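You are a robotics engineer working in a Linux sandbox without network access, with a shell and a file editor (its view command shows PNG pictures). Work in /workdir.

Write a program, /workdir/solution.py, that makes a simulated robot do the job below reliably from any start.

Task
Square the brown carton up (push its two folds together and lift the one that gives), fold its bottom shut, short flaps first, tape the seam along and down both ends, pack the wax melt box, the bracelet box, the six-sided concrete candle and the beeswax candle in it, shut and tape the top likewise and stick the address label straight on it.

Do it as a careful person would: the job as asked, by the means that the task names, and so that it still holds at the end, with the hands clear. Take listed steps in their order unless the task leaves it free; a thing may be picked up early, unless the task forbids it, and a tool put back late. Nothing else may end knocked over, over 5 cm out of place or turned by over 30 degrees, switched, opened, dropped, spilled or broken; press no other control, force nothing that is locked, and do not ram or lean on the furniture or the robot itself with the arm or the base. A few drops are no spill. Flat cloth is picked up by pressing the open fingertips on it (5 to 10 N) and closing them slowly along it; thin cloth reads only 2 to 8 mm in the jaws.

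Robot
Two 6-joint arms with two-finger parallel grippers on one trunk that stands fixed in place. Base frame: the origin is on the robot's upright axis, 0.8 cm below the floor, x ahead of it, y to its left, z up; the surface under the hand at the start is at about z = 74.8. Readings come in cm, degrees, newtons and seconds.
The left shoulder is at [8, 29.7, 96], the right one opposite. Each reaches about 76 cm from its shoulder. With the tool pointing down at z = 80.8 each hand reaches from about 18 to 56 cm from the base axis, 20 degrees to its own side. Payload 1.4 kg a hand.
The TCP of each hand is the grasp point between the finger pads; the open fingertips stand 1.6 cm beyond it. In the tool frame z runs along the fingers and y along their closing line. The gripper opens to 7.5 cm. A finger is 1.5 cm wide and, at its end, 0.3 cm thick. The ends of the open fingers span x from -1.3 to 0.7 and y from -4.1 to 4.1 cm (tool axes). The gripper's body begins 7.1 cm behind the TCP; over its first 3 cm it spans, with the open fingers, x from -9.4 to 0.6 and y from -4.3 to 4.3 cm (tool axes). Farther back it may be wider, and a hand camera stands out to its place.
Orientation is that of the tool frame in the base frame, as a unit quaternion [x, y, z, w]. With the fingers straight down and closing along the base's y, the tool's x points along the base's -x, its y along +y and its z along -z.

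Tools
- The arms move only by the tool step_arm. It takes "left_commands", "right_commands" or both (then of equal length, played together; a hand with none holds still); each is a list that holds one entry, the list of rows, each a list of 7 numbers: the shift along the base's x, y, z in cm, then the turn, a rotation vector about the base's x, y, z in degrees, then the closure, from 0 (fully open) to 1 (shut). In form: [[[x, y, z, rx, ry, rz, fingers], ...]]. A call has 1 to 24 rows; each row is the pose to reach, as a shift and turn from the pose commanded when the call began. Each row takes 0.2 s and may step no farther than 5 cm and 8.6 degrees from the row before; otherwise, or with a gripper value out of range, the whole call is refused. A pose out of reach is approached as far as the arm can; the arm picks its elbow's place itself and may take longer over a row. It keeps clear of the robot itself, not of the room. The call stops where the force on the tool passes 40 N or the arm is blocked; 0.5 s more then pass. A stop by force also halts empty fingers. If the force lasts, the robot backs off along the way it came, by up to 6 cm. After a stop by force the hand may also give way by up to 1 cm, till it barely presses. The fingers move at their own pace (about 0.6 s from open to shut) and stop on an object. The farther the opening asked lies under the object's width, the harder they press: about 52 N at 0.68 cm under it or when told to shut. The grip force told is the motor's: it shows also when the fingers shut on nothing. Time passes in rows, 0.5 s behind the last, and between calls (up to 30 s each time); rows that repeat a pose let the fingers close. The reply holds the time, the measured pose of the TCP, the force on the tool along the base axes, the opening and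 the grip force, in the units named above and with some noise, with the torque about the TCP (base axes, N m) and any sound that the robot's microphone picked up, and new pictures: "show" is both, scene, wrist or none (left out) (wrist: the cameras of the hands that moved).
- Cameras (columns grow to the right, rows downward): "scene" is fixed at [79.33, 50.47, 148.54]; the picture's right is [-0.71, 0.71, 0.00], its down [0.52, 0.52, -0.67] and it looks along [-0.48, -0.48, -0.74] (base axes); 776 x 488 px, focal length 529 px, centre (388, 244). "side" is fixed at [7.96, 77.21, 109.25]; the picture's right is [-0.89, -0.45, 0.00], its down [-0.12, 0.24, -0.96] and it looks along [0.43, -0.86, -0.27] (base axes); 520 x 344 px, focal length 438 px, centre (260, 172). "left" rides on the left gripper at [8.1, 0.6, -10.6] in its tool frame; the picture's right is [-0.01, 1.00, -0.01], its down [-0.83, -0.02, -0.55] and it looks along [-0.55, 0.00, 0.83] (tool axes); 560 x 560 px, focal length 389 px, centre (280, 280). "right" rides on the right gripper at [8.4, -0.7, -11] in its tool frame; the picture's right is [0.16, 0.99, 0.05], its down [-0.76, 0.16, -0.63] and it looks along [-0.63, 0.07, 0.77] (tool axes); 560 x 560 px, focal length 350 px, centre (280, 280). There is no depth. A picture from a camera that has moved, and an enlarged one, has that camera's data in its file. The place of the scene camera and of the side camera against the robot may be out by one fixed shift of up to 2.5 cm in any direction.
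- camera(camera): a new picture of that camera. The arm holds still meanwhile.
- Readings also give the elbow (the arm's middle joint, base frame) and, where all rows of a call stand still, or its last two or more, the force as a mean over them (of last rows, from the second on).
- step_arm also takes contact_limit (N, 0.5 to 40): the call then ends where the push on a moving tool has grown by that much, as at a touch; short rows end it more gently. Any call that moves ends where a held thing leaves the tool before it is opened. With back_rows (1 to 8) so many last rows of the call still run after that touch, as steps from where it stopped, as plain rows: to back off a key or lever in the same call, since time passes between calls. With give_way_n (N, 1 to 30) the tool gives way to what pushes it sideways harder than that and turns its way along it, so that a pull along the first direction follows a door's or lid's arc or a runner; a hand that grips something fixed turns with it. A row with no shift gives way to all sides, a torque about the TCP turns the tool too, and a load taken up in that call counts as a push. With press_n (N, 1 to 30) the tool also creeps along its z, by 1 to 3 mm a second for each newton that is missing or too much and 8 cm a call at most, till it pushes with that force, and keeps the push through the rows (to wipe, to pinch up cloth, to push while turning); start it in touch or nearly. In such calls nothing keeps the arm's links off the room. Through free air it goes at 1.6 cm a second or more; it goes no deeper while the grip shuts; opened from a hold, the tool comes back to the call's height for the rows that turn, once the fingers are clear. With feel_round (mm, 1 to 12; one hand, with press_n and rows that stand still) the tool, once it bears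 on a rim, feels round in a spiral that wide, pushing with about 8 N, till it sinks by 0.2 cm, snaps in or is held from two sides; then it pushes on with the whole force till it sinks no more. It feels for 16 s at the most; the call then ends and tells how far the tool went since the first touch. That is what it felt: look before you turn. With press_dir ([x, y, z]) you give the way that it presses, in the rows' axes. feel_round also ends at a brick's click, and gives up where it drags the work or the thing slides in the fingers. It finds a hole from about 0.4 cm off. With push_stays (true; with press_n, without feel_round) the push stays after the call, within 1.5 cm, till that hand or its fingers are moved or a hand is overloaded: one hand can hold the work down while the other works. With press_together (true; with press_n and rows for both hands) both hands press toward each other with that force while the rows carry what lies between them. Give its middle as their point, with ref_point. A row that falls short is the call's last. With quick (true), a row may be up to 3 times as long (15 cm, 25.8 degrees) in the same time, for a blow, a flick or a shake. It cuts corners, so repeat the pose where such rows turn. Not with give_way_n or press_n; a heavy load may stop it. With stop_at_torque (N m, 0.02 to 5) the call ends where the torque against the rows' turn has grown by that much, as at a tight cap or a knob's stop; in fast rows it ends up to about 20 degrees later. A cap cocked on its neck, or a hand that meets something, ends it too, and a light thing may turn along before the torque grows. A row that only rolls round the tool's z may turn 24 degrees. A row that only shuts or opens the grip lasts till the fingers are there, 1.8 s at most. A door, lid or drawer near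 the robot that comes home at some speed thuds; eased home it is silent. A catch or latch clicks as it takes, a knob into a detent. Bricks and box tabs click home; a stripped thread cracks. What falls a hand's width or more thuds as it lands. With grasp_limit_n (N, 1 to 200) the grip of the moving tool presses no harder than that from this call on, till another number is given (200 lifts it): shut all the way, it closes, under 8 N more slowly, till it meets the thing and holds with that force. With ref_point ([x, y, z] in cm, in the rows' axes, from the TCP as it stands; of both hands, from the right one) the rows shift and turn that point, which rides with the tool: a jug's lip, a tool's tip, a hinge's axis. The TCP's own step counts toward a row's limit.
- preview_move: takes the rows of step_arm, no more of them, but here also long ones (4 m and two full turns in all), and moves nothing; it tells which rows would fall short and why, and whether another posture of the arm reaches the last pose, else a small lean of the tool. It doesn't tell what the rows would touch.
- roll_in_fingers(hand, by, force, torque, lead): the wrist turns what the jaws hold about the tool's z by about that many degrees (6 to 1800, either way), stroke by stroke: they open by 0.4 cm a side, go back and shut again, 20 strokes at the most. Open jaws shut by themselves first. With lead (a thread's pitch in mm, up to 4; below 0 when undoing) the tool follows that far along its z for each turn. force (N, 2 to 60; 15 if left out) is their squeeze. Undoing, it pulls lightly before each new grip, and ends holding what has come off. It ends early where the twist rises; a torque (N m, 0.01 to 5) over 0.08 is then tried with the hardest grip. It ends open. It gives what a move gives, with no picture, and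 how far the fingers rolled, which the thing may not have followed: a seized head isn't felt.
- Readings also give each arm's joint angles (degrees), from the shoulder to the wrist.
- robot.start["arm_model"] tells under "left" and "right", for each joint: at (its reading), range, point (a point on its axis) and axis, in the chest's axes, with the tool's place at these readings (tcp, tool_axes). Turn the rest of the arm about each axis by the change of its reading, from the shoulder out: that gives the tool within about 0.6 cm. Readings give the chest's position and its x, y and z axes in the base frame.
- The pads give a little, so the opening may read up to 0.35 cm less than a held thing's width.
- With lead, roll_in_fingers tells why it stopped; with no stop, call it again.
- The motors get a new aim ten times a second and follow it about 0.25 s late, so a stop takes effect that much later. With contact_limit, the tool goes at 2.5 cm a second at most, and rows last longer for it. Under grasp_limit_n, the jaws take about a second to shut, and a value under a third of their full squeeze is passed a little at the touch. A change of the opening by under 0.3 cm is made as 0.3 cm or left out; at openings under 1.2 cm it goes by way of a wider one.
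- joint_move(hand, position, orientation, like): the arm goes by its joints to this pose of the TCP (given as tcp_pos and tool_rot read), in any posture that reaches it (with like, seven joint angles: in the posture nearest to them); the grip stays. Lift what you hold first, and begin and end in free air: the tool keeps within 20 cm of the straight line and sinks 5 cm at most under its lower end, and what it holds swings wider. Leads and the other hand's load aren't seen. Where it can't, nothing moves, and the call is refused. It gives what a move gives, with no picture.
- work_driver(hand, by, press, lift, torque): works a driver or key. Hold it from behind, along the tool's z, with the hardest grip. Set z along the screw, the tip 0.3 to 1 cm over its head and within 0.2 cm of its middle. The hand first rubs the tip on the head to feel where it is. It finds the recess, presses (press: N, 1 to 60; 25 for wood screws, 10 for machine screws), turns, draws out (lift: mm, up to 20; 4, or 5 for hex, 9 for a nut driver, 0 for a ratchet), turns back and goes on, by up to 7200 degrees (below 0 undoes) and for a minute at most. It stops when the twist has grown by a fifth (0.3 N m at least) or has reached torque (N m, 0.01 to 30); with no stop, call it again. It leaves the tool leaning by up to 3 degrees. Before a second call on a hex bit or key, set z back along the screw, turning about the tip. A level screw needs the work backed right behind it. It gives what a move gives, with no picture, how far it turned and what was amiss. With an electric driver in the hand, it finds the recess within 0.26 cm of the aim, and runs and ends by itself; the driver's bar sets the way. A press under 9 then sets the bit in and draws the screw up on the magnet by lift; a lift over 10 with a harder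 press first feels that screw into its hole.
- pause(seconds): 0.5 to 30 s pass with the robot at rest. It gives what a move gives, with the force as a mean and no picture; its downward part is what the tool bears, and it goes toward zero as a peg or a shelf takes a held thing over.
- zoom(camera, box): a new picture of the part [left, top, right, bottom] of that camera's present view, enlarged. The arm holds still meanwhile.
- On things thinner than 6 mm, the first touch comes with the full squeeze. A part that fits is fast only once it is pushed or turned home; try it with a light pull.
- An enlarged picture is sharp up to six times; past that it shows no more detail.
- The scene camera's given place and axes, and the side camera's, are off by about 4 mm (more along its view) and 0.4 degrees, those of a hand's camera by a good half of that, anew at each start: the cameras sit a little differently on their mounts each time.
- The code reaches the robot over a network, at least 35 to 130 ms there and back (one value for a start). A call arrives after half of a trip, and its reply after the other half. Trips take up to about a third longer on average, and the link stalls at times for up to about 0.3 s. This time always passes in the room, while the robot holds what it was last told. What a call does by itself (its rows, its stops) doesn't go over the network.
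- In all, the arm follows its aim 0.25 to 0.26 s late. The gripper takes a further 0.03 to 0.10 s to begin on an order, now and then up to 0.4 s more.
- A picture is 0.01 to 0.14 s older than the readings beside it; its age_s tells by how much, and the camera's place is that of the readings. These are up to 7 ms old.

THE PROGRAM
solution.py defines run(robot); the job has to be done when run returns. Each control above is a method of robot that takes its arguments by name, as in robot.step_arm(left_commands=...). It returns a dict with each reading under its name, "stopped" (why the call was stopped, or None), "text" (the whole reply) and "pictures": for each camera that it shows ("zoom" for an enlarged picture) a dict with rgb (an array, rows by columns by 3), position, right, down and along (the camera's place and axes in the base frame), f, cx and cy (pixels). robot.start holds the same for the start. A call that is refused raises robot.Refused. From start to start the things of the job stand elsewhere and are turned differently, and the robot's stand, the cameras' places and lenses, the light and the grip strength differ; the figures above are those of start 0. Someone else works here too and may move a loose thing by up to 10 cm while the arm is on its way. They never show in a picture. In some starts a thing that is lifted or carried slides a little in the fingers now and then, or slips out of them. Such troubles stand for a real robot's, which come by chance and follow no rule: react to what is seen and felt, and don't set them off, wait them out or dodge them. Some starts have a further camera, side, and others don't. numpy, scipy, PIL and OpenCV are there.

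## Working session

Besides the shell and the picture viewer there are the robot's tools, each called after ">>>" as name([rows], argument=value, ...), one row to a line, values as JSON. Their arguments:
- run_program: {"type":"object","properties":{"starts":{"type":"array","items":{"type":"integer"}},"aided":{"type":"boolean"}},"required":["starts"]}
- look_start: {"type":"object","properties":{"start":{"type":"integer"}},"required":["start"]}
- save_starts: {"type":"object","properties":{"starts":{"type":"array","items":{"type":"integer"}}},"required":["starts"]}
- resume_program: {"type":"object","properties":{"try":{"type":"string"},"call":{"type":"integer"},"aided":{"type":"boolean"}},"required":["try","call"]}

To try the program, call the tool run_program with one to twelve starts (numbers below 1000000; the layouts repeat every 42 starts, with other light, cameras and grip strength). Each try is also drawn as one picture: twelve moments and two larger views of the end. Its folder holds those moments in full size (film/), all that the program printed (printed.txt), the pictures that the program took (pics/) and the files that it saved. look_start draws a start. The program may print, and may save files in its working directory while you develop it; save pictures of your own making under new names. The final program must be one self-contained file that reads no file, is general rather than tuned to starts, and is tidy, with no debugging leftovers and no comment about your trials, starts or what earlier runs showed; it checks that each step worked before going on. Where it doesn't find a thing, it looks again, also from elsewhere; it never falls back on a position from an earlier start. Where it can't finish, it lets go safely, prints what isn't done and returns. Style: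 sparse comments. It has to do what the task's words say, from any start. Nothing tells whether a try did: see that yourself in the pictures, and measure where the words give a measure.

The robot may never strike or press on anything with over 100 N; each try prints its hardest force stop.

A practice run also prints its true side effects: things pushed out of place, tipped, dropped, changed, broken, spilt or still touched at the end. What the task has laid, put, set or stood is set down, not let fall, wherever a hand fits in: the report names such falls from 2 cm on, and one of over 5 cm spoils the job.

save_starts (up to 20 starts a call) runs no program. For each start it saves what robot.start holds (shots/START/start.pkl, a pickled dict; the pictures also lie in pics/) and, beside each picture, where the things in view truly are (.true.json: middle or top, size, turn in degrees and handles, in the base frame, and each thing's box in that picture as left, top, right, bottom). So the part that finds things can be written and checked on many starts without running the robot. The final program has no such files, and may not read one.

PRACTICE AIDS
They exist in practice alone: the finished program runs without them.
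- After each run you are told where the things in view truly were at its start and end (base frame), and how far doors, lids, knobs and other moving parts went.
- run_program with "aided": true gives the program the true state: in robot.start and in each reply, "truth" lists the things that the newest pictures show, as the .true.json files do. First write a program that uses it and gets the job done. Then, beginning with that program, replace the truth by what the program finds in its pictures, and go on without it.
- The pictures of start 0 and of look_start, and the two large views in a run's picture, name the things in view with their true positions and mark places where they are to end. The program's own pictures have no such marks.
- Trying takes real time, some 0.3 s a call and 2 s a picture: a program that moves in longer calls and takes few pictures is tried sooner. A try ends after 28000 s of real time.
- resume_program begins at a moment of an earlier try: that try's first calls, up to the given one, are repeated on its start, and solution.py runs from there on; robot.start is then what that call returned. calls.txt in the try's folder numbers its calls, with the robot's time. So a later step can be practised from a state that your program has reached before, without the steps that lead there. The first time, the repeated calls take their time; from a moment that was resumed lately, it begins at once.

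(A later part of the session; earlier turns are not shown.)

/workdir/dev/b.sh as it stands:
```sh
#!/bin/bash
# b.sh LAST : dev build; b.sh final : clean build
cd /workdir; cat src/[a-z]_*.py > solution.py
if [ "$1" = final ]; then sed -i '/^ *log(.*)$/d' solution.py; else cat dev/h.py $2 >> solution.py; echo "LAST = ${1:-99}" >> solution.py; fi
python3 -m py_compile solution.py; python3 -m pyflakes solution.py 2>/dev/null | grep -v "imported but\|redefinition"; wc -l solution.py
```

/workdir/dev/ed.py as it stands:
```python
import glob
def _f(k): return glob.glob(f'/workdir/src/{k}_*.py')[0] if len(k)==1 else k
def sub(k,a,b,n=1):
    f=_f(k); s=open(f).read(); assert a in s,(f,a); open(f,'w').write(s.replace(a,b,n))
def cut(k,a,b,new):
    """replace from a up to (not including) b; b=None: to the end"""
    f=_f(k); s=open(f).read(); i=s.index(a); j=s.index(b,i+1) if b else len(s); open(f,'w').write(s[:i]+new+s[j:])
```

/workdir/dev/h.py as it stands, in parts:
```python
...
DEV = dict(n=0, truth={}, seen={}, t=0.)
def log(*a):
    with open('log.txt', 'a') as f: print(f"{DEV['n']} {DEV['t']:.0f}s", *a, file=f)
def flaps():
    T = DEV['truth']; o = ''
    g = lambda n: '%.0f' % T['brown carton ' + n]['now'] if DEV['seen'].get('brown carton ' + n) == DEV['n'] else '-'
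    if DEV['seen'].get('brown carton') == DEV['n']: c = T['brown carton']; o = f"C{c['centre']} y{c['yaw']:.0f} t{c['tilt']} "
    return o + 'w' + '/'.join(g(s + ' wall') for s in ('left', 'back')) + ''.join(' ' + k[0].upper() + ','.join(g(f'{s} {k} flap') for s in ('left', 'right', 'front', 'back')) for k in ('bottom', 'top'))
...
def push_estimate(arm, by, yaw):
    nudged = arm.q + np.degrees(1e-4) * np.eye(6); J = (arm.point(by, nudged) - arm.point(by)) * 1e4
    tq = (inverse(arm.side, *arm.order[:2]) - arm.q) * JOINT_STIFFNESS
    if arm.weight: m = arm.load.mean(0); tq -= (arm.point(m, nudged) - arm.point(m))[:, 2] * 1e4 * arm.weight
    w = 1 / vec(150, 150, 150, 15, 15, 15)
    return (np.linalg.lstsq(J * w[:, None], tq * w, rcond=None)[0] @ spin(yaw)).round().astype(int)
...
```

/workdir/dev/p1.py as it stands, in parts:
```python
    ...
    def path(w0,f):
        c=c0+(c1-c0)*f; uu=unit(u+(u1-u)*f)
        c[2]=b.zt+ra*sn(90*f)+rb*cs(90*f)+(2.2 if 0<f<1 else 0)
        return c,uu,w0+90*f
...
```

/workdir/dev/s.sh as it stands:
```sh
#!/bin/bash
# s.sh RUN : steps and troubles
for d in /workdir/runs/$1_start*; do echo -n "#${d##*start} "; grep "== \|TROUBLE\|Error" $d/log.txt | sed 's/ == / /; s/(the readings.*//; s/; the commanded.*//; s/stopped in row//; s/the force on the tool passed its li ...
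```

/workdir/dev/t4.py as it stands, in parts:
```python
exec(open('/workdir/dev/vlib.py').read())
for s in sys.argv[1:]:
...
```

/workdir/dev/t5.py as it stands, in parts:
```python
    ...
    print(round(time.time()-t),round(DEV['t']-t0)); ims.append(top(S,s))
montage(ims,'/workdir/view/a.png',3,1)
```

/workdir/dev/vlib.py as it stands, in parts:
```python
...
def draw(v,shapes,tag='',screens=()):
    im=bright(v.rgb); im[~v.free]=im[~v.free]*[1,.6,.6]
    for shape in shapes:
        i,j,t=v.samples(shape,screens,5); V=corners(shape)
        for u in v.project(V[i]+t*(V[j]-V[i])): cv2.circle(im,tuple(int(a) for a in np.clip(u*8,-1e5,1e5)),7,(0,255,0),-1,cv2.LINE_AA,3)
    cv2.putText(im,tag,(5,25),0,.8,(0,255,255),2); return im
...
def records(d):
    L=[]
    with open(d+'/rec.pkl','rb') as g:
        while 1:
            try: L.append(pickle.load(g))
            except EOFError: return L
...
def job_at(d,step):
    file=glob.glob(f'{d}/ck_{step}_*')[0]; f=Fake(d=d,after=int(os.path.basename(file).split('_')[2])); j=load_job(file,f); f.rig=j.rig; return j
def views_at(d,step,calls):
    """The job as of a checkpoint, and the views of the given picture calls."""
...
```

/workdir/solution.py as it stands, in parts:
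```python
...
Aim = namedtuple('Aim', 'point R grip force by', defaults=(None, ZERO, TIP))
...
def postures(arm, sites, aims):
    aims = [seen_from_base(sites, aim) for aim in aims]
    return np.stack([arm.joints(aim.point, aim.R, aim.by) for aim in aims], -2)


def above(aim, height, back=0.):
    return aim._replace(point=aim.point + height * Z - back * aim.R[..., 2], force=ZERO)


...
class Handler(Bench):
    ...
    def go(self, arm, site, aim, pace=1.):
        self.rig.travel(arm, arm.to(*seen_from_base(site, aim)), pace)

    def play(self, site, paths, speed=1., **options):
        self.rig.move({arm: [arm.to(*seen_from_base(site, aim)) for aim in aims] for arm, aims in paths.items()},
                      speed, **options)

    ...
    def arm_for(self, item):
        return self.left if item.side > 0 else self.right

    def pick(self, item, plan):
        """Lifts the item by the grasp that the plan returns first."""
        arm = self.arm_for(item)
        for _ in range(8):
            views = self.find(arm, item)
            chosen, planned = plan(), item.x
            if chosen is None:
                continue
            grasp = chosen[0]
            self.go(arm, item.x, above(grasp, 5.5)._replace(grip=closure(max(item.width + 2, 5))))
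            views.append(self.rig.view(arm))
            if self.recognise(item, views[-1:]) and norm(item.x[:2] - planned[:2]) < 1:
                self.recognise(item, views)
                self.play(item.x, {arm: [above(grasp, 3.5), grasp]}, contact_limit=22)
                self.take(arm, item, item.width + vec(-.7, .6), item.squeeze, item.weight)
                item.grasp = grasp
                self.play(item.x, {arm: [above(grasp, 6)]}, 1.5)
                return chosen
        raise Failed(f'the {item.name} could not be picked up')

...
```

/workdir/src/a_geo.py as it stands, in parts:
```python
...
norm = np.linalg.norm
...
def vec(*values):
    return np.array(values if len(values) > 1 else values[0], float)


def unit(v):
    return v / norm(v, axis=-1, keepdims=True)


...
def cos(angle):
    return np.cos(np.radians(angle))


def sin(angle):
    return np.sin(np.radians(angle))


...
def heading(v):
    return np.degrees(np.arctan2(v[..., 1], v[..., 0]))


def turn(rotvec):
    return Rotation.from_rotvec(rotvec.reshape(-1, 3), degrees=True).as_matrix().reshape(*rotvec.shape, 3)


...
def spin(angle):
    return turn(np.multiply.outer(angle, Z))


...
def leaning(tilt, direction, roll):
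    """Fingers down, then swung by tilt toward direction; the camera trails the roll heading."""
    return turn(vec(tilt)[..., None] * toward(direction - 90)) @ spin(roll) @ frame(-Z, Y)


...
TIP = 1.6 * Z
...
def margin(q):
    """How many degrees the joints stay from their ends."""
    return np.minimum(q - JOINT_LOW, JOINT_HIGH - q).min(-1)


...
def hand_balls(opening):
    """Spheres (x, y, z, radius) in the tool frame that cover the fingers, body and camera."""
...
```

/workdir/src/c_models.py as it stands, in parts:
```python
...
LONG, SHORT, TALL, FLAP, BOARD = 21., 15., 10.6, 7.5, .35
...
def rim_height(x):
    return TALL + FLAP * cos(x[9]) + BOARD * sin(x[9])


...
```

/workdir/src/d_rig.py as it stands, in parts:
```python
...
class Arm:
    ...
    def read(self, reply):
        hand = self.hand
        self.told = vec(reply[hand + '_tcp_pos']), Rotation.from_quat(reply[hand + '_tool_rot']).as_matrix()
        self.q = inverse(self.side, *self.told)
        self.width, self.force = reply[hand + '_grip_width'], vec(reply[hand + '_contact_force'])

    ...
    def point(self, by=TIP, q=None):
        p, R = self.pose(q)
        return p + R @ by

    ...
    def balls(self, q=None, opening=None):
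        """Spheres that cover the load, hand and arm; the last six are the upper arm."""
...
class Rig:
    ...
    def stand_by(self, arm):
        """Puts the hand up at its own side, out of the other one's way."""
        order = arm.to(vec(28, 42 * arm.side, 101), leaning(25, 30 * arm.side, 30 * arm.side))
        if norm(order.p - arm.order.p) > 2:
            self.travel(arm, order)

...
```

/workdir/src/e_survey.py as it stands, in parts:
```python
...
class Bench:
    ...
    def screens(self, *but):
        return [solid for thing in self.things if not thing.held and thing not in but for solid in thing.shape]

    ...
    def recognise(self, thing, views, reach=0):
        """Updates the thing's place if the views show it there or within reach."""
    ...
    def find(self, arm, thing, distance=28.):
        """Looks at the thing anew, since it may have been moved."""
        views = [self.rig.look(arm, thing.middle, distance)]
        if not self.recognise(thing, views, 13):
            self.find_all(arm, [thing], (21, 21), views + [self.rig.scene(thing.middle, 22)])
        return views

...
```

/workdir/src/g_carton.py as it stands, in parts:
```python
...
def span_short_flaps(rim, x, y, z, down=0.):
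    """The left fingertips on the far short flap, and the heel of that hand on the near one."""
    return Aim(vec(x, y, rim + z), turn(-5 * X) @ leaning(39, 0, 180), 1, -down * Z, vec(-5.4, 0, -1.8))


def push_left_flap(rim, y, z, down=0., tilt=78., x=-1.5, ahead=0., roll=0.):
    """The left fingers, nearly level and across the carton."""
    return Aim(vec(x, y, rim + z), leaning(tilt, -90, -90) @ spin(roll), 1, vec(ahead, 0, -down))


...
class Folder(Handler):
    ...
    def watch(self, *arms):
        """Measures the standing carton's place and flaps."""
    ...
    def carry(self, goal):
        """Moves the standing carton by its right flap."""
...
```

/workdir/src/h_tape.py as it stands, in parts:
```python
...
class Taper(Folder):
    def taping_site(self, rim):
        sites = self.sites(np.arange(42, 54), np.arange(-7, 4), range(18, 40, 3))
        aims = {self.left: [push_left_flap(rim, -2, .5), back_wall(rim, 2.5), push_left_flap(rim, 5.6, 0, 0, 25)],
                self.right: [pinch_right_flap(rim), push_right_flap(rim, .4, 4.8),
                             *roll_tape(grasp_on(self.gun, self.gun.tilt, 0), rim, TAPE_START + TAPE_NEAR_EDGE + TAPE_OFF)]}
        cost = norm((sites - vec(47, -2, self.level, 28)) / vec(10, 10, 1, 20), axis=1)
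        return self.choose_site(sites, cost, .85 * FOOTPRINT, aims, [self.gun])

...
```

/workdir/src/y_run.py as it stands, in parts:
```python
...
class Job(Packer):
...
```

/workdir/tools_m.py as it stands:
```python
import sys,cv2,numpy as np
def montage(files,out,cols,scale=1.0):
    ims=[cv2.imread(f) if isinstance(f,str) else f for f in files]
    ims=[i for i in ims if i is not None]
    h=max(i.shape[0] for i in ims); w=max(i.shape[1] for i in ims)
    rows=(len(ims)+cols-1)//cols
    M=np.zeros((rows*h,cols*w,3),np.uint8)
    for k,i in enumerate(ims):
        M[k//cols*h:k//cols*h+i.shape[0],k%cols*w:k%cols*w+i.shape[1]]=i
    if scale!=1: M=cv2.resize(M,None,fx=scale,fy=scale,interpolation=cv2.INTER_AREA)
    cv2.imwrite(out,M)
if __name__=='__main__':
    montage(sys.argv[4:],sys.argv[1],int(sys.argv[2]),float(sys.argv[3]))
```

```bash
cd /workdir; cat > dev/f.sh <<'EOF'
#!/bin/bash
# f.sh RUN START FROMCALL TOCALL [width]: compact log between calls
awk -v a=$3 -v b=$4 '$1+0>=a && $1+0<=b' /workdir/runs/$1_start$2/log.txt | grep -v "look:\|stand_by\|^  File\|^    " | sed 's/  */ /g; s/\[ /[/g; s/ \]/]/g; s/, /,/g; s/ [0-9]*s / /; s/ w0.00//g; s/ t9[01] w[-0-9]*\/[-0-9]*//; s/(the readings.*//' | sed "${6:-s/x/x/}" | cut -c1-${5:-170}
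EOF
chmod +x dev/f.sh; T='s/ B[-0-9,]* T/ T/'; dev/f.sh 069 12 437 448 170 "$T"; dev/f.sh 069 3 456 466 170 "$T";  dev/f.sh 069 7 475 485 170 "$T"; dev/f.sh 069 9 329 342 170 "$T"; dev/f.sh 069 15 222 228
```

```text
437 fold_right_flap:1567 L[52.8 2.1 94.4] F[4 -6 0] m14 C[43.5,3.3,79.5] y36 T54,54,-0,-1 
438 fold_right_flap:1568 L[51.7 1.3 84.5] F[0 8 6] m14 C[43.5,3.3,79.5] y36 T99,93,-0,-1 
439 fold_right_flap:1572 R[56.4 -11.1 90.6] F[-9 0 -2] m4 C[43.5,3.3,79.5] y36 T99,93,-0,-1 
440 fold_right_flap:1573 R[53.6 -6.4 89.5] F[7 -4 1] m19 C[42.5,4.0,79.5] y39 T100,95,-0,12 
441 fold_right_flap:1575 L[47.2 7.1 96.5] F[4 -8 0] m14 C[41.6,4.4,79.5] y42 T55,58,-0,5 
442 fold_right_flap:1576 R[51.2 -6.4 82.7] F[-10 -2 0] m41 C[36.8,7.4,79.5] y49 T54,54,-0,2 
443 fold_left_flap:1585 R[47. -9.5 83.2] F[8 -2 10] m20 C[36.8,7.4,79.5] y49 T54,54,-0,4 
446 watch 0.22 [48.3 -2.8 73.8 40. 92.4 -14.6 53.8 89.6 95.6 90.] ERR[6.3 -4.5 -0.1] -9 C[36.8,7.4,79.5] y49 T54,54,-0,4
446 watch 0.49 [43.2 2.1 73.8 48.7 90.2 1. 54.9 91.6 52.8 90.] ERR[0.6 -0.2 -0.1] -0 C[36.8,7.4,79.5] y49 T54,54,-0,4
447 fold_left_flap:1587 L[33.8 8.4 90.9] F[-2 0 3] m-3 C[36.8,7.4,79.5] y49 T54,54,-0,4 
448 fold_left_flap:1588 !!STOP stopped in row 24 (left hand): the force on the tool passed its limit at 40 N 
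448 !!TROUBLE stopped in row 24 (left hand): the force on the tool passed its limit at 40 N 
456 fold_right_flap:1568 L[51.8 0.9 85.8] F[-1 6 6] m15 C[44.2,3.0,80.4] y32 T96,91,0,-1 
457 fold_right_flap:1572 R[56.2 -11.3 91.9] F[-12 0 -2] m7 C[44.2,2.9,80.4] y32 T96,91,0,-1 
458 fold_right_flap:1573 R[53.4 -6.6 90.9] F[12 -4 4] m20 C[43.4,3.6,80.4] y36 T97,93,0,13 
459 fold_right_flap:1575 L[47.6 7.2 97.7] F[5 -7 1] m16 C[42.5,4.3,80.4] y38 T55,73,0,4 
460 fold_right_flap:1576 R[50.8 -6.5 83.9] F[-10 -1 0] m42 C[38.0,7.7,80.4] y44 T55,52,0,2 
461 fold_left_flap:1585 R[46.4 -9.6 84.4] F[2 -2 9] m18 C[38.0,7.7,80.4] y44 T55,52,0,2 
464 watch 0.17 [47.7 -2.9 75. 27.4 88.8 2.1 83.6 95.3 67.3 90.] ERR[6.3 -3.8 0.3] -17 C[38.0,7.7,80.4] y44 T55,52,0,2
464 watch 0.53 [43.4 2.5 75. 43.9 91.8 1.2 55.2 93.6 52.9 90.] ERR[-0.1 0.1 0.3] -0 C[38.0,7.7,80.4] y44 T55,52,0,2
465 fold_left_flap:1587 L[34.2 9.2 92.4] F[0 2 3] m-1 C[38.0,7.7,80.4] y44 T55,52,0,2 
466 fold_left_flap:1588 !!STOP stopped in row 24 (left hand): the force on the tool passed its limit at 40 N 
466 !!TROUBLE stopped in row 24 (left hand): the force on the tool passed its limit at 40 N 
475 fold_right_flap:1568 L[52.6 1.2 83.9] F[-3 8 4] m10 C[44.9,2.7,79.0] y30 T95,91,0,-1 
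476 fold_right_flap:1572 R[54.4 -11.9 85.7] F[-5 0 1] m-3 C[44.9,2.7,79.0] y30 T95,91,0,-1 
477 fold_right_flap:1573 R[54.7 -6.7 89.3] F[12 -3 3] m13 C[44.1,3.4,79.0] y34 T96,92,0,12 
478 fold_right_flap:1575 L[48.7 7.3 96.3] F[3 -8 1] m10 C[43.1,4.2,79.0] y36 T58,55,0,4 
479 fold_right_flap:1576 R[51.9 -6.6 82.2] F[-10 -2 0] m37 C[38.6,7.5,79.0] y43 T58,55,0,2 
480 fold_left_flap:1585 R[47.5 -9.6 82.6] F[7 -2 10] m15 C[38.6,7.5,79.0] y43 T58,55,0,4 
483 watch 0.23 [49.2 -2.9 73.4 29.7 92.4 -6.3 56.8 90.1 94. 90.] ERR[6.6 -3.9 0.1] -13 C[38.6,7.5,79.0] y43 T58,55,0,4
483 watch 0.55 [44.5 2.1 73.4 43.3 90. 0.4 58.2 3.2 55. 90.] ERR[0.6 0.2 0.1] 0 C[38.6,7.5,79.0] y43 T58,55,0,4
484 fold_left_flap:1587 L[35.8 9.3 90.5] F[1 -2 2] m-2 C[38.6,7.5,79.0] y43 T58,55,0,4 
485 fold_left_flap:1588 !!STOP stopped in row 24 (left hand): the force on the tool passed its limit at 40 N 
485 !!TROUBLE stopped in row 24 (left hand): the force on the tool passed its limit at 40 N 
329 see bracelet box 0.83 [41.02 16.28 78.11 74.09 0. 0. 1.] ERR[-0.2 -0. -0.1] 0 k0.98
329 packed [5.32 0.1 3.37 -0.6] [5.52 -0.04 3.37 0.]
331 see concrete candle 0.65 [36.97 28.07 74.74 -3.22 0. 0. 1.] ERR[-0.2 0.1 -0.] -0 k1.00
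331 pack concrete candle [-6.92 0. 0.7 -120.] flaw 1.2 pick 0.2 [11. 11. 11. 11.] [0.49 0.82 0.7 1.54] -15.0 0.0 0.0 -6.0
333 pick:1081 L[37.4 27.8 82.6] F[2 0 0] w7.00 m8 C[32.5,13.0,80.2] y74 T-,-62,0,0 
334 see concrete candle 0.04 [36.97 28.07 74.74 -3.22 0. 0. 1.] ERR[-0.2 0.1 -0.] -0 k1.00
336 see concrete candle 0.65 [36.97 28.04 74.74 55.5 0. 0. 1.] ERR[-0.2 0. -0.] -2 k1.00
336 pack concrete candle [-6.92 0. 0.7 -60.] flaw 1.2 pick 0.2 [11. 11. 11. 11.] [0.49 0.82 0.7 1.54] -15.0 0.0 0.0 -6.0
337 pick:1081 L[36.9 27.4 82.6] F[4 3 -1] w7.00 m9 C[32.5,13.0,80.2] y74 T-,-62,0,0 
338 see concrete candle 0.21 [37.05 27.88 74.74 55.85 0. 0. 1.] ERR[-0.1 -0.1 -0.] -1 k1.00
340 see concrete candle 0.53 [36.95 27.74 74.74 55.96 0. 0. 1.] ERR[-0.3 -0.3 -0.] -1 k1.00
340 pack concrete candle [-6.92 0. 0.7 -60.] flaw 1.2 pick 0.8 [11. 11. 11. 11.] [0.49 0.82 0.7 1.54] -15.0 0.0 0.0 -6.0
341 pick:1081 L[36.9 27.5 82.8] F[0 1 3] w7.00 m8 C[32.5,13.0,80.2] y74 T-,-62,0,0 
342 see concrete candle 0.21 [37. 27.75 74.74 55.92 0. 0. 1.] ERR[-0.2 -0.2 -0.] -1 k1.00
222 tape:1676 L[41.6 9.9 98.] F[6 -4 2] m26 C[44.8,5.2,86.9] y-144 B92,94,90,90 T-,-,0,- 
224 put:1117 R[40.8 -31.4 80.1] F[0 0 -1] w2.17 m11 C[44.8,5.2,86.9] y-144 B92,94,90,90 T-,-,0,- 
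226 inhand tape gun 0.41 [-0. 0. 0.2 -0.1 0.7 -0.2] ERR[0.6 0.1 0.2] -15
227 put:1119 R[40.8 -32. 75.2] F[0 0 -1] w2.17 m28 C[44.8,5.2,86.9] y-144 B92,94,90,90 T-,-,0,- 
228 release:1067 !!STOP right hand out of reach,approached as far as the arm can: row 1 (row 1: the arm can't take that pose from this posture; short by 0.0 cm and 3.0 de
228 !!TROUBLE right hand out of reach,approached as far as the arm can: row 1 (row 1: the arm can't take that pose from this posture; short by 0.0 cm and 3.0 degrees)
228 Traceback (most recent call last):
```

```bash
cd /workdir; grep -n "def leaning" -A8 src/a_geo.py; grep -n "JOINT_" src/a_geo.py | head -4; cat > /tmp/g.py <<'EOF'
exec(open('dev/vlib.py').read())
j=job_at('runs/069_start12',11); site=vec(48.5,-4.5,j.level,31); rim=TALL+BOARD+.1
l=span_short_flaps(rim,-1,1.5,-.4); ql=postures(j.left,site,[l])[0]
for az in (30,45,60,75,90):
  for tilt in (45,55,65):
    row=[]
    for roll in (120,150,180,210,240):
        R=leaning(tilt,az,az+roll)
        A=[Aim(vec(0,-7.85+7.5*sin(t),rim+7.5*cos(t)),R,1,by=vec(-3,0,-.7)) for t in (0,30,60,90)]
        q=postures(j.right,site,A); row.append(str(margin(q).round().astype(int)))
    print(az,tilt,*row)
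j,V=views_at('runs/069_start9',9,[334,338,342]); g=j.goods[2]; g.x[:4]=[36.97,28.07,74.74,-3.2]
cv2.imwrite('view/a.png',np.hstack([draw(v,[g.shape],screens=j.screens(g)) for v in V]))
EOF
python3 /tmp/g.py
```

```text
75:def leaning(tilt, direction, roll):
76-    """Fingers down, then swung by tilt toward direction; the camera trails the roll heading."""
77-    return turn(vec(tilt)[..., None] * toward(direction - 90)) @ spin(roll) @ frame(-Z, Y)
78-
79-
80-def grid(*axes):
81-    return [values.ravel() for values in np.meshgrid(*map(vec, axes))]
82-
83-
88:JOINT_LOW, JOINT_HIGH = vec(-110, -42, 28, -85, 5, -115), vec(100, 115, 152, 85, 175, 115)
89:JOINT_STIFFNESS = vec(280, 200, 200, 14, 14, 11) * np.radians(100)
116:    return np.minimum(q - JOINT_LOW, JOINT_HIGH - q).min(-1)
30 45 [-44 -39 -35 -34] [-55 -60 -64 -65] [-25 -30 -33 -34] [ 6  1 -3 -4] [36 31 28 26]
30 55 [-40 -35 -32 -30] [-60 -66 -62 -61] [-29 -34 -37 -38] [ 2 -3 -6 -8] [32 27 24 23]
30 65 [-33 -29 -26 -25] [-64 -60 -57 -56] [-35 -40 -43 -44] [ -5  -9 -12 -13] [25 21 18 17]
45 45 [-63 -57 -53 -52] [-36 -42 -46 -48] [ -6 -11 -15 -17] [25 19 15 14] [44 46 45 44]
45 55 [-60 -54 -49 -48] [-39 -45 -50 -51] [ -9 -15 -19 -21] [22 16 11 10] [35 37 39 40]
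45 65 [-54 -47 -42 -41] [-45 -52 -57 -58] [-15 -22 -26 -28] [15  9  4  3] [26 29 32 33]
60 45 [-45 -52 -56 -58] [-15 -21 -25 -27] [16 10  5  3] [26 35 35 34] [24 34 42 42]
60 55 [-44 -52 -57 -59] [-14 -21 -27 -29] [17  9  4  2] [30 31 32 32] [29 31 32 32]
60 65 [-44 -54 -61 -64] [-14 -23 -30 -33] [17  7  0 -2] [20 21 22 23] [20 21 22 23]
75 45 [-24 -30 -34 -36] [ 0  1 -4 -5] [-4 10 22 25] [-10   8  20  29] [-15   6  19  27]
75 55 [-18 -25 -31 -33] [-5  5  0 -2] [-9  9 22 28] [-16   6  20  29] [-17   4  19  28]
75 65 [-12 -18 -26 -28] [-15   6   5   2] [-22   4  20  20] [-22   1  18  20] [-23  -1  16  20]
90 45 [-28 -22 -14 -15] [-29 -23  -8   3] [-29 -23 -16   0] [-29 -23 -16  -6] [-30 -24 -17 -15]
90 55 [-36 -29 -18  -8] [-36 -29 -21  -8] [-36 -30 -22 -16] [-37 -30 -22 -16] [-37 -30 -23 -17]
90 65 [-46 -39 -30 -24] [-46 -39 -31 -24] [-46 -39 -31 -25] [-47 -40 -31 -25] [-47 -40 -32 -26]
```

View /workdir/view/a.png

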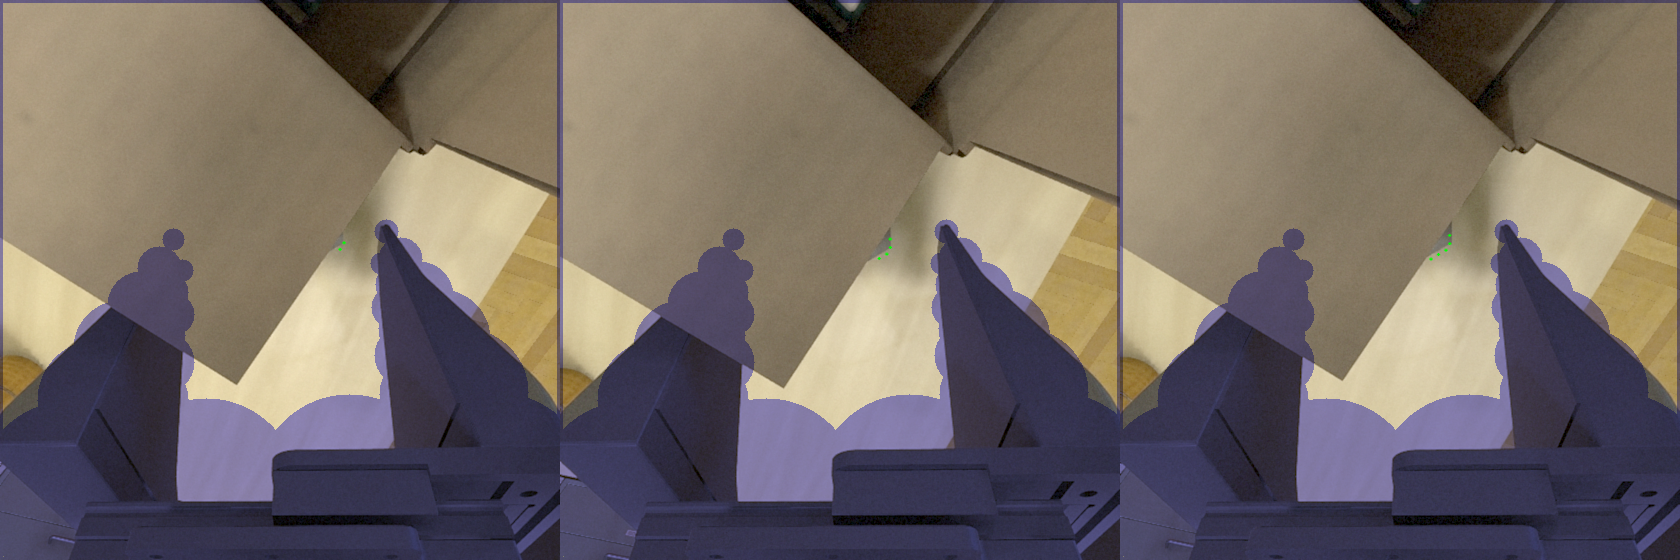

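```bash
cd /workdir; cat > /tmp/g.py <<'EOF'
exec(open('dev/vlib.py').read())
j=job_at('runs/069_start12',11); site=vec(48.5,-4.5,j.level,32); rim=TALL+BOARD+.1
def name(k,n): return 'link%d'%(k-(n-14)) if k>=n-14 else str(hand_balls(0)[k][:3].round())
def G(l,r):
    ql,qr=postures(j.left,site,[l])[0],postures(j.right,site,[r])[0]
    (c1,r1),(c2,r2)=j.left.balls(ql,0),j.right.balls(qr,0); g=cdist(c1,c2)-r2-r1[:,None]; a,b=np.unravel_index(g.argmin(),g.shape)
    return '%.1f %s%s'%(g.min(),name(a,len(r1)),name(b,len(r2)))
l=span_short_flaps(rim,-.5,1.5,-.4)
for az in (50,60):
  for roll in (205,220,235):
    for tilt in (58,66):
        R=leaning(tilt,az,az+roll); s=R@unit(vec(8.3,0,6.7))
        A=[Aim(vec(0,-7.85+7.5*sin(t),rim+7.5*cos(t)),R,1,by=vec(-3,0,-.7)) for t in (0,30,60)]
        print(az,roll,tilt,'sole az %.0f el %.0f'%(heading(s),np.degrees(np.arctan2(s[2],s[1]))),'y',R[:,1].round(1),margin(postures(j.right,site,A)).round(),G(l,A[1]))
    for x in (-4.5,2):
      h=Aim(vec(x,-3.6,rim+.3),leaning(22,az,az+roll),1)
      print('    hold',x,margin(postures(j.right,site,[h])).round(),[G(push_left_flap(rim,*a),h) for a in ((0,5),(-1.6,3.5),(-2.4,.3))])
EOF
python3 /tmp/g.py
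```

```text
50 205 58 sole az 70 el 16 y [ 0.8 -0.4  0.4] [25. 18. 13.] -0.7 link0[-1. -3. -7.]
50 205 66 sole az 71 el 24 y [ 0.8 -0.5  0.4] [21. 13.  7.] -0.3 [-1.  3. -7.][-1. -0.  1.]
    hold -4.5 [28.] ['2.6 [-7. -1. -5.][  8.   0. -12.]', '1.6 [-8. -3. -7.][  8.   0. -12.]', '2.3 [-1. -0.  1.][0. 0. 1.]']
    hold 2 [25.] ['1.8 [-7.  1. -5.][  8.   0. -12.]', '1.4 [-8.  3. -7.][  8.   0. -12.]', '2.1 [-1.  0.  1.][ 0. -0.  0.]']
50 220 58 sole az 81 el 10 y [ 0.8 -0.2  0.5] [30. 31. 28.] -0.8 [-1.  3. -7.][-1. -0.  1.]
50 220 66 sole az 81 el 17 y [ 0.8 -0.3  0.6] [22. 24. 22.] -0.7 [-1.  3. -7.][-1. -0.  1.]
    hold -4.5 [39.] ['3.3 [-8. -3. -7.][  8.   0. -12.]', '2.3 [-8. -3. -7.][  8.   0. -12.]', '2.4 [-1. -0.  1.][0. 0. 1.]']
    hold 2 [29.] ['1.3 [-7.  1. -5.][  8.   0. -12.]', '0.9 [-8.  1. -7.][  8.   0. -12.]', '2.1 [-1.  0.  1.][ 0. -0.  0.]']
50 235 58 sole az 90 el 3 y [ 0.7 -0.   0.7] [30. 31. 33.] -1.0 [-1.  3. -7.][ 0. -0.  1.]
50 235 66 sole az 90 el 9 y [ 0.7 -0.1  0.7] [22. 24. 26.] -1.0 [-1.  3. -7.][-1. -0.  1.]
    hold -4.5 [37.] ['4.7 [ 0. -0.  1.][-0.  1. -2.]', '3.2 [-1. -0.  1.][-0.  1. -2.]', '2.4 [-1. -0.  1.][0. 0. 0.]']
    hold 2 [26.] ['1.2 [-7. -1. -5.][  8.   0. -12.]', '0.7 [-7. -1. -5.][  8.   0. -12.]', '1.9 [-8. -3. -7.][  8.   0. -12.]']
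60 205 58 sole az 80 el 16 y [ 0.9 -0.3  0.4] [27. 28. 29.] -0.8 [-1.  3. -7.][-1. -0.  1.]
60 205 66 sole az 81 el 23 y [ 0.9 -0.3  0.4] [19. 20. 21.] -0.6 [-1.  3. -7.][-1. -0.  1.]
    hold -4.5 [33.] ['3.2 [-7. -1. -5.][  8.   0. -12.]', '2.1 [-8. -3. -7.][  8.   0. -12.]', '2.3 [-1. -0.  1.][0. 0. 1.]']
    hold 2 [22.] ['1.9 [-7.  1. -5.][  8.   0. -12.]', '1.6 [-8.  1. -7.][  8.   0. -12.]', '2.2 [-1.  0.  1.][ 0. -0.  0.]']
60 220 58 sole az 91 el 10 y [ 0.8 -0.1  0.5] [27. 28. 29.] -1.0 [-1.  3. -7.][-1. -0.  1.]
60 220 66 sole az 91 el 17 y [ 0.8 -0.2  0.6] [19. 20. 21.] -0.9 [-1.  3. -7.][-1. -0.  1.]
    hold -4.5 [32.] ['4.3 [-8. -3. -7.][  8.   0. -12.]', '3.2 [-8. -3. -7.][  8.   0. -12.]', '2.3 [-1. -0.  1.][0. 0. 0.]']
    hold 2 [18.] ['1.8 [-7. -1. -5.][  8.   0. -12.]', '1.3 [-7. -1. -5.][  8.   0. -12.]', '2.3 [-1.  0.  1.][ 0. -0.  0.]']
60 235 58 sole az 100 el 3 y [0.7 0.1 0.7] [27. 28. 29.] -1.0 [-1.  3. -7.][-1.  0.  1.]
60 235 66 sole az 100 el 9 y [0.7 0.  0.7] [19. 20. 21.] -0.9 [-1.  3. -7.][-1. -0.  1.]
    hold -4.5 [30.] ['4.6 [-1. -0.  1.][-0.  1. -3.]', '3.1 [-1. -0.  1.][-0.  1. -3.]', '2.3 [-1. -0.  1.][0. 0. 0.]']
    hold 2 [10.] ['2.4 [-7. -1. -5.][  8.   0. -12.]', '1.6 [-7. -1. -5.][  8.   0. -12.]', '2.4 [-1.  0.  1.][ 0. -0.  0.]']
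```

```bash
cd /workdir; sed -i '/^for az in (50/,$d' /tmp/g.py; cat > dev/x1.py <<'EOF'
def state(self, site, rim, tag=''):
    S = spin(site[3]); log('S', tag, *[f"{((a.point(vec(-.4,0,1.6)) - site[:3]) @ S - rim * Z).round(1)} f{push_estimate(a, TIP, site[3])}" for a in self.rig.arms], ((vec(DEV['truth']['brown carton']['centre']) - site[:3]) @ S).round(1), flaps().split(']')[-1])
def press_right_flap(rim, angle, push=0., x=3.):
    edge = vec(x, -SHORT / 2, rim) + turn(-angle * X) @ vec(0, -BOARD, FLAP)
    return Aim(edge, leaning(np.interp(angle, (40, 85), (68, 38)), 60, 265), 1, push * vec(0, .35, -.9), vec(-3.2, 0, -.9))
def hold_right_flap(rim, y, z, down=0.):
    return Aim(vec(3, y, rim + z), leaning(32, 60, 265), 1, -down * Z)
def fold_long_flaps(self):
    carton, left, right = self.carton, self.left, self.right
    rim = rim_height(carton.x) + .1
    self.carry(self.taping_site(rim)); site = carton.x
    press, span, hold, push = (partial(f, rim) for f in (press_right_flap, span_short_flaps, hold_right_flap, push_left_flap))
    self.rig.stand_by(right)
    self.go(left, site, span(.3, 1.5, 9))
    self.play(site, {left: [span(.3, 1.5, 3.5), span(-.2, 1.5, 1.2, 3), span(-1.3, 1.5, -.4, 8)]}, .8, rest=3)
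    self.go(right, site, above(press(0), 2.5))
    for st in ((0, 0), (0, 6), (10, 8), (20, 8), (30, 7)):
        self.play(site, {right: [press(*st)]}, .7); state(self, site, rim, st)
    self.play(site, {left: [span(-1.3, 1.5, 1), span(-1.3, 2, 10), span(-1.3, 9, 11)]}, 1.5); state(self, site, rim)
    for st in ((45, 6), (60, 5), (75, 5), (86, 5)):
        self.play(site, {right: [press(*st)]}, .7); state(self, site, rim, st)
    for st in ((-1.5, .7, 6), (-3.6, .6, 10), (-3.6, .3, 17)):
        self.play(site, {right: [hold(*st)]}, .7); state(self, site, rim, st)
    self.watch(left)
    self.go(left, carton.x, push(11, 6.4, 0, 62))
    for a in [push(8, 6.4, 0, 62), push(4.5, 6.3, 0, 66), push(1.5, 6), push(0, 5), push(-1.6, 3.5), push(-2.4, .6, 3), push(-2.4, -.1, 14)]:
        self.play(carton.x, {left: [a]}, .7); state(self, site, rim)
    self.play(site, {right: [hold(-3.6, .6), hold(-5, 3), hold(-10, 8)]}, 1.5)
    self.play(carton.x, {left: [push(-2.4, -.1, 14, roll=28)]}); state(self, site, rim)
    carton.x[5:9] = 90
    self.seat = carton.x
    self.watch(self.right)
Job.fold_long_flaps = fold_long_flaps
Job.do = lambda self, step: getattr(self, step)()
EOF
cat >> /tmp/g.py <<'EOF'
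exec(open('dev/x1.py').read())
l=span_short_flaps(rim,-1.3,1.5,-.4)
for t in (0,20,30,45,60,86):
    a=press_right_flap(rim,t); print(t,margin(postures(j.right,site,[a,above(a,2.5)])).round(),G(l,a),G(span_short_flaps(rim,-1.3,1.8,5),a),G(span_short_flaps(rim,-1.3,2,10),a),G(span_short_flaps(rim,-1.3,9,11),a))
h=hold_right_flap(rim,-3.6,.3)
print(margin(postures(j.right,site,[h,hold_right_flap(rim,-10,8)])).round(),[G(push_left_flap(rim,*a),h) for a in ((0,5),(-1.6,3.5),(-2.4,.3))])
EOF
python3 /tmp/g.py
```

```text
0 [17. 17.] 4.5 [-1.  3. -7.][ 0. -0.  1.] 4.3 [-1.  3. -7.][ 0. -0.  1.] 4.3 link0[  8.   0. -12.] 10.9 link0[  8.   0. -12.]
20 [18. 18.] 2.8 [-1.  3. -7.][-1. -0.  0.] 1.8 [-0.  1. -3.][ 0. -0.  1.] 2.2 link0[  8.   0. -12.] 8.5 link0[  8.   0. -12.]
30 [18. 18.] 1.9 [-1.  3. -7.][-2. -1. -2.] 0.8 [-0.  1. -3.][ 0. -0.  1.] 1.4 link0[  8.   0. -12.] 7.5 link0[  8.   0. -12.]
45 [22. 22.] 0.5 [-1.  3. -7.][-0. -1. -3.] -0.3 [-0.  1. -2.][ 0. -0.  1.] 0.7 link0[  8.   0. -12.] 5.9 link0[  8.   0. -12.]
60 [28. 28.] -0.6 [-1.  3. -7.][-1. -1. -5.] -0.6 [-1.  0.  0.][0. 0. 0.] -0.7 [-1.  3. -7.][  8.   0. -12.] 4.4 link0[  8.   0. -12.]
86 [28. 28.] -2.3 [-1.  3. -7.][-1. -3. -7.] -1.2 link0link2 -2.3 [-1. -1. -7.][  8.   0. -12.] 0.2 [-1.  3. -7.][  8.   0. -12.]
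[ 27. -18.] ['4.1 [-7.  1. -5.][  8.   0. -12.]', '3.4 [-7.  1. -5.][  8.   0. -12.]', '3.0 [-1.  0.  1.][-0. -1. -2.]']
```

```bash
cd /workdir; python3 - <<'EOF'
import sys; sys.path.insert(0,'dev')
from ed import *
f='dev/x1.py'
sub(f,'(20, 8), (30, 7)','(20, 8), (28, 7)')
sub(f,'span(-1.3, 2, 10), span(-1.3, 9, 11)','span(-3, 2, 5), span(-5, 2.5, 10), span(-5, 10, 11)')
sub(f,'hold(-5, 3), hold(-10, 8)','hold(-4.5, 2.5), above(press(-15), 1)')
sub('f','''            views = self.find(arm, item)
            chosen, planned = plan(), item.x
''','''            views = self.find(arm, item)
            hidden = planned is not None and norm(item.x[:2] - planned[:2]) < .7
            chosen, planned = plan(), item.x
''')
sub('f','''            if chosen is None:
                continue''','''            if chosen is None:
                planned = None
                continue''')
sub('f','''        arm = self.arm_for(item)
        for _ in range(8):''','''        arm, planned = self.arm_for(item), None
        for _ in range(8):''')
sub('f','            if self.recognise(item, views[-1:]) and norm','            if hidden or self.recognise(item, views[-1:]) and norm')
EOF
python3 - <<'EOF'
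import pickle
exec(open('/workdir/dev/vlib.py').read())
for n,tool,k,r in records('runs/069_start15'):
    if n in (224,225,227,228): print(n,tool,r.get('right_joint angles'), [v for x,v in r.items() if 'reach' in x])
EOF
dev/b.sh 99 dev/x1.py
```

```text
224 step_arm [11.7, 25.2, 0.0, 117.7, 34.9, 129.7, 86.2] []
225 camera None []
227 step_arm [11.8, 33.2, 0.0, 120.6, 23.9, 131.5, 86.2] []
228 step_arm [11.7, 33.2, 0.0, 120.6, 23.9, 131.4, 86.1] ["row 1 (row 1: the arm can't take that pose from this posture; short by 0.0 cm and 3.0 degrees)"]
2059 solution.py
```

>>> resume_program(try="069_start12", call=420, aided=true)

```text
start 12: the program ran to its end; ended at 912 s after 42 calls; force stops 1, the hardest at 44 N; side effects: parcel carton front top is still touched; parcel carton back top is still touched; parcel carton right top is still touched; picture: runs/070_start12/film.png
truly, at the start (base frame, cm): brown carton middle [50.4, 17.7, 74.2], turned -124.0 degrees; wax melt box middle [55.1, 44.9, 75.3], turned -83.0 degrees; brown carton inside top [46.5, 20.3, 81.8], turned -124.0 degrees; bracelet box middle [67.8, 42.5, 75.5], turned -145.0 degrees; six-sided concrete candle middle [68.4, 34.1, 76.1], turned 65.0 degrees; beeswax candle middle [48.0, 52.2, 77.8], turned -32.0 degrees; address label middle [51.3, -36.8, 81.5], turned -96.0 degrees; brown carton right bottom flap middle [33.1, 7.5, 74.4], turned to -0.0 degrees (shut 90.0, open 0.0); brown carton back bottom flap middle [34.5, 10.3, 75.1], turned to 0.0 degrees (shut 90.0, open 0.0); brown carton right wall middle [40.4, 2.7, 74.4], turned to 2.0 degrees (shut 90.0, open 0.0); brown carton back wall middle [42.1, 5.2, 75.1], turned to 178.0 degrees (shut 90.0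, open 0.0); brown carton left bottom flap middle [44.8, 25.0, 74.8], turned to 0.0 degrees (shut 90.0, open 0.0); brown carton right top flap middle [47.7, -2.2, 74.4], turned to -0.0 degrees (shut 90.0, open 0.0); brown carton front bottom flap middle [42.8, 22.7, 74.2], turned to 0.0 degrees (shut 90.0, open 0.0); brown carton back top flap middle [49.7, 0.1, 75.1], turned to 0.0 degrees (shut 90.0, open 0.0); red tape gun middle [45.5, -20.4, 76.9], turned 5.0 degrees
truly, at the end (base frame, cm): brown carton middle [49.5, -5.2, 79.5], turned 29.0 degrees; wax melt box middle [58.4, -9.0, 76.0], turned -154.0 degrees; brown carton inside top [53.3, -11.9, 74.8], turned 29.0 degrees; bracelet box middle [58.2, -10.4, 78.8], turned 24.0 degrees; six-sided concrete candle middle [47.3, -15.5, 76.9], turned 169.0 degrees; beeswax candle middle [51.5, -11.9, 78.3], turned -175.0 degrees; address label middle [51.3, -36.8, 81.5], turned -96.0 degrees; brown carton front top flap middle [50.9, -7.7, 87.4], turned to 47.8 degrees (shut 90.0, open 0.0); brown carton right top flap middle [59.3, -8.6, 84.3], turned to 91.4 degrees (shut 90.0, open 0.0); brown carton back top flap middle [55.2, -15.3, 84.8], turned to 90.3 degrees (shut 90.0, open 0.0); brown carton left top flap middle [47.3, -15.3, 84.4], turned to 90.0 degrees (shut 90.0, open 0.0); brown carton right wall middle [62.6, -6.8, 79.5], turned to 89.8 degrees (shut 90.0, open 0.0); brown carton front bottom flap middle [51.4, -8.6, 74.2], turned to 90.1 degrees (shut 90.0, open 0.0); brown carton right bottom flap middle [59.3, -8.6, 74.6], turned to 89.8 degrees (shut 90.0, open 0.0); brown carton back wall middle [57.0, -18.7, 79.5], turned to 90.1 degrees (shut 90.0, open 0.0); brown carton back bottom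 flap middle [55.2, -15.3, 74.2], turned to 90.1 degrees (shut 90.0, open 0.0)
truly, parts that move: brown carton right bottom flap turns from 90 (shut) to 0 (open) degrees: -0 at the start, -0 to 152.7 on the way, 89.8 at the end; brown carton back bottom flap turns from 90 (shut) to 0 (open) degrees: 0 at the start, -12.7 to 91.1 on the way, 90.1 at the end; brown carton right wall turns from 90 (shut) to 0 (open) degrees: 2 at the start, 2 to 134 on the way, 89.8 at the end; brown carton back wall turns from 90 (shut) to 0 (open) degrees: 178 at the start, 46 to 178 on the way, 90.1 at the end; brown carton left bottom flap turns from 90 (shut) to 0 (open) degrees: 0 at the start, 0 to 152.6 on the way, 90 at the end; brown carton right top flap turns from 90 (shut) to 0 (open) degrees: -0 at the start, -116.4 to 101.2 on the way, 91.4 at the end; brown carton front bottom flap turns from 90 (shut) to 0 (open) degrees: 0 at the start, 0 to 90.8 on the way, 90.1 at the end; brown carton back top flap turns from 90 (shut) to 0 (open) degrees: 0 at the start, -2.3 to 90.4 on the way, 90.3 at the end
FAILED 11 fold_long_flaps Failed('stopped in row 4 (left hand): the force on the tool passed its limit at 44 N (the readings are from after the stop); the commanded pose is now the measured one')
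cpu 5 s, 236 MB
```

```bash
cd /workdir; dev/s.sh 070; grep " S \|STOP" runs/070_start12/log.txt | sed 's/  */ /g; s/\[ /[/g; s/ \]/]/g; s/ t9.* T/ T/' | cut -c1-220
```

```text
#12 11:420@827s 
440 873s S (0, 0) [5. 1.9 -0.5] f[-3 1 -3] [3.6 -4.5 8.9] f[2 0 1] [-0.2 8.3 5.7] y36 T99,92,-0,-1
441 874s S (0, 6) [5. 1.9 -0.5] f[-3 1 -3] [3.6 -4.2 8.8] f[1 0 -5] [-0.2 8.3 5.7] y36 T99,92,-0,0
442 876s S (10, 8) [5. 1.9 -0.5] f[-3 1 -3] [3.5 -2.9 8.7] f[2 2 -7] [-0.2 8.3 5.7] y36 T99,92,-0,9
443 877s S (20, 8) [5. 1.9 -0.5] f[-3 1 -3] [3.5 -1.6 8.5] f[-1 1 -7] [-0.2 8.3 5.7] y36 T99,92,-0,19
444 878s S (28, 7) [5. 1.9 -0.5] f[-3 1 -3] [3.5 -0.7 8.1] f[0 1 -6] [-0.2 8.3 5.7] y36 T99,92,-0,27
445 882s S [1. 10.2 11.3] f[-1 0 1] [3.5 -0.7 8.1] f[1 1 -6] [-0.2 8.3 5.7] y36 T84,84,-0,27
446 884s S (45, 6) [1. 10.1 11.3] f[-1 0 1] [3.4 1.4 7.5] f[-1 1 -8] [-0.4 9.4 5.7] y36 T85,85,-0,34
447 886s S (60, 5) [1. 10.1 11.3] f[-1 0 1] [3.5 3.1 5.2] f[-1 -2 -6] [-0.4 9.4 5.7] y36 T87,87,-0,53
448 887s S (75, 5) [1. 10.1 11.3] f[-1 0 1] [3.5 4.2 2.7] f[-2 -3 -4] [-0.4 9.4 5.7] y36 T88,88,-0,68
449 888s S (86, 5) [1. 10.1 11.3] f[-1 0 1] [3.5 4.6 0.8] f[-1 -3 -4] [-0.4 9.4 5.7] y36 T89,89,-0,79
450 891s S (-1.5, 0.7, 6) [1. 10.1 11.3] f[-1 0 1] [3.1 -1.5 0.1] f[-3 -3 -3] [1.3 3.9 5.7] y24 T89,89,-0,80
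451 893s S (-3.6, 0.6, 10) [1. 10.1 11.3] f[-1 0 1] [2.6 -4. -1.1] f[-3 -3 -3] [1.4 1.4 5.7] y19 T90,90,-0,88
452 894s S (-3.6, 0.3, 17) [1. 10.1 11.3] f[-1 0 1] [2.4 -4. -1.7] f[-3 -4 -9] [1.4 1.4 5.7] y19 T90,91,-0,90
457 904s S [0.2 1.6 6.7] f[0 -3 -1] [2.4 -4. -1.7] f[-2 -4 -9] [1.4 1.4 5.7] y19 T90,91,-0,90
458 906s S [-0.5 -1.4 6.4] f[-2 -8 -3] [2.4 -4. -1.7] f[-2 -4 -9] [1.4 1.4 5.7] y19 T90,91,23,90
459 908s S [-1.2 -4.4 5.9] f[-2 -5 0] [2.3 -4.2 -1.7] f[-2 -2 -10] [1.1 0.8 5.7] y20 T90,91,46,90
460 909s S [-1.6 -5.7 5.8] f[-3 -17 -7] [2.2 -4.8 -1.8] f[-1 0 -13] [0.7 0. 5.7] y22 T90,91,47,90
461 911s S [-2. -7.5 5.6] f[-4 -23 -11] [2.1 -6. -2.] f[1 5 -15] [-0. -1.5 5.7] y27 T90,91,48,90
462 912s fold_long_flaps:2051 !!STOP stopped in row 4 (left hand): the force on the tool passed its limit at 44 N (the readings are from after the stop); the commanded pose is now the measured one L[51.5 -10.9 90.4] F[-3
```

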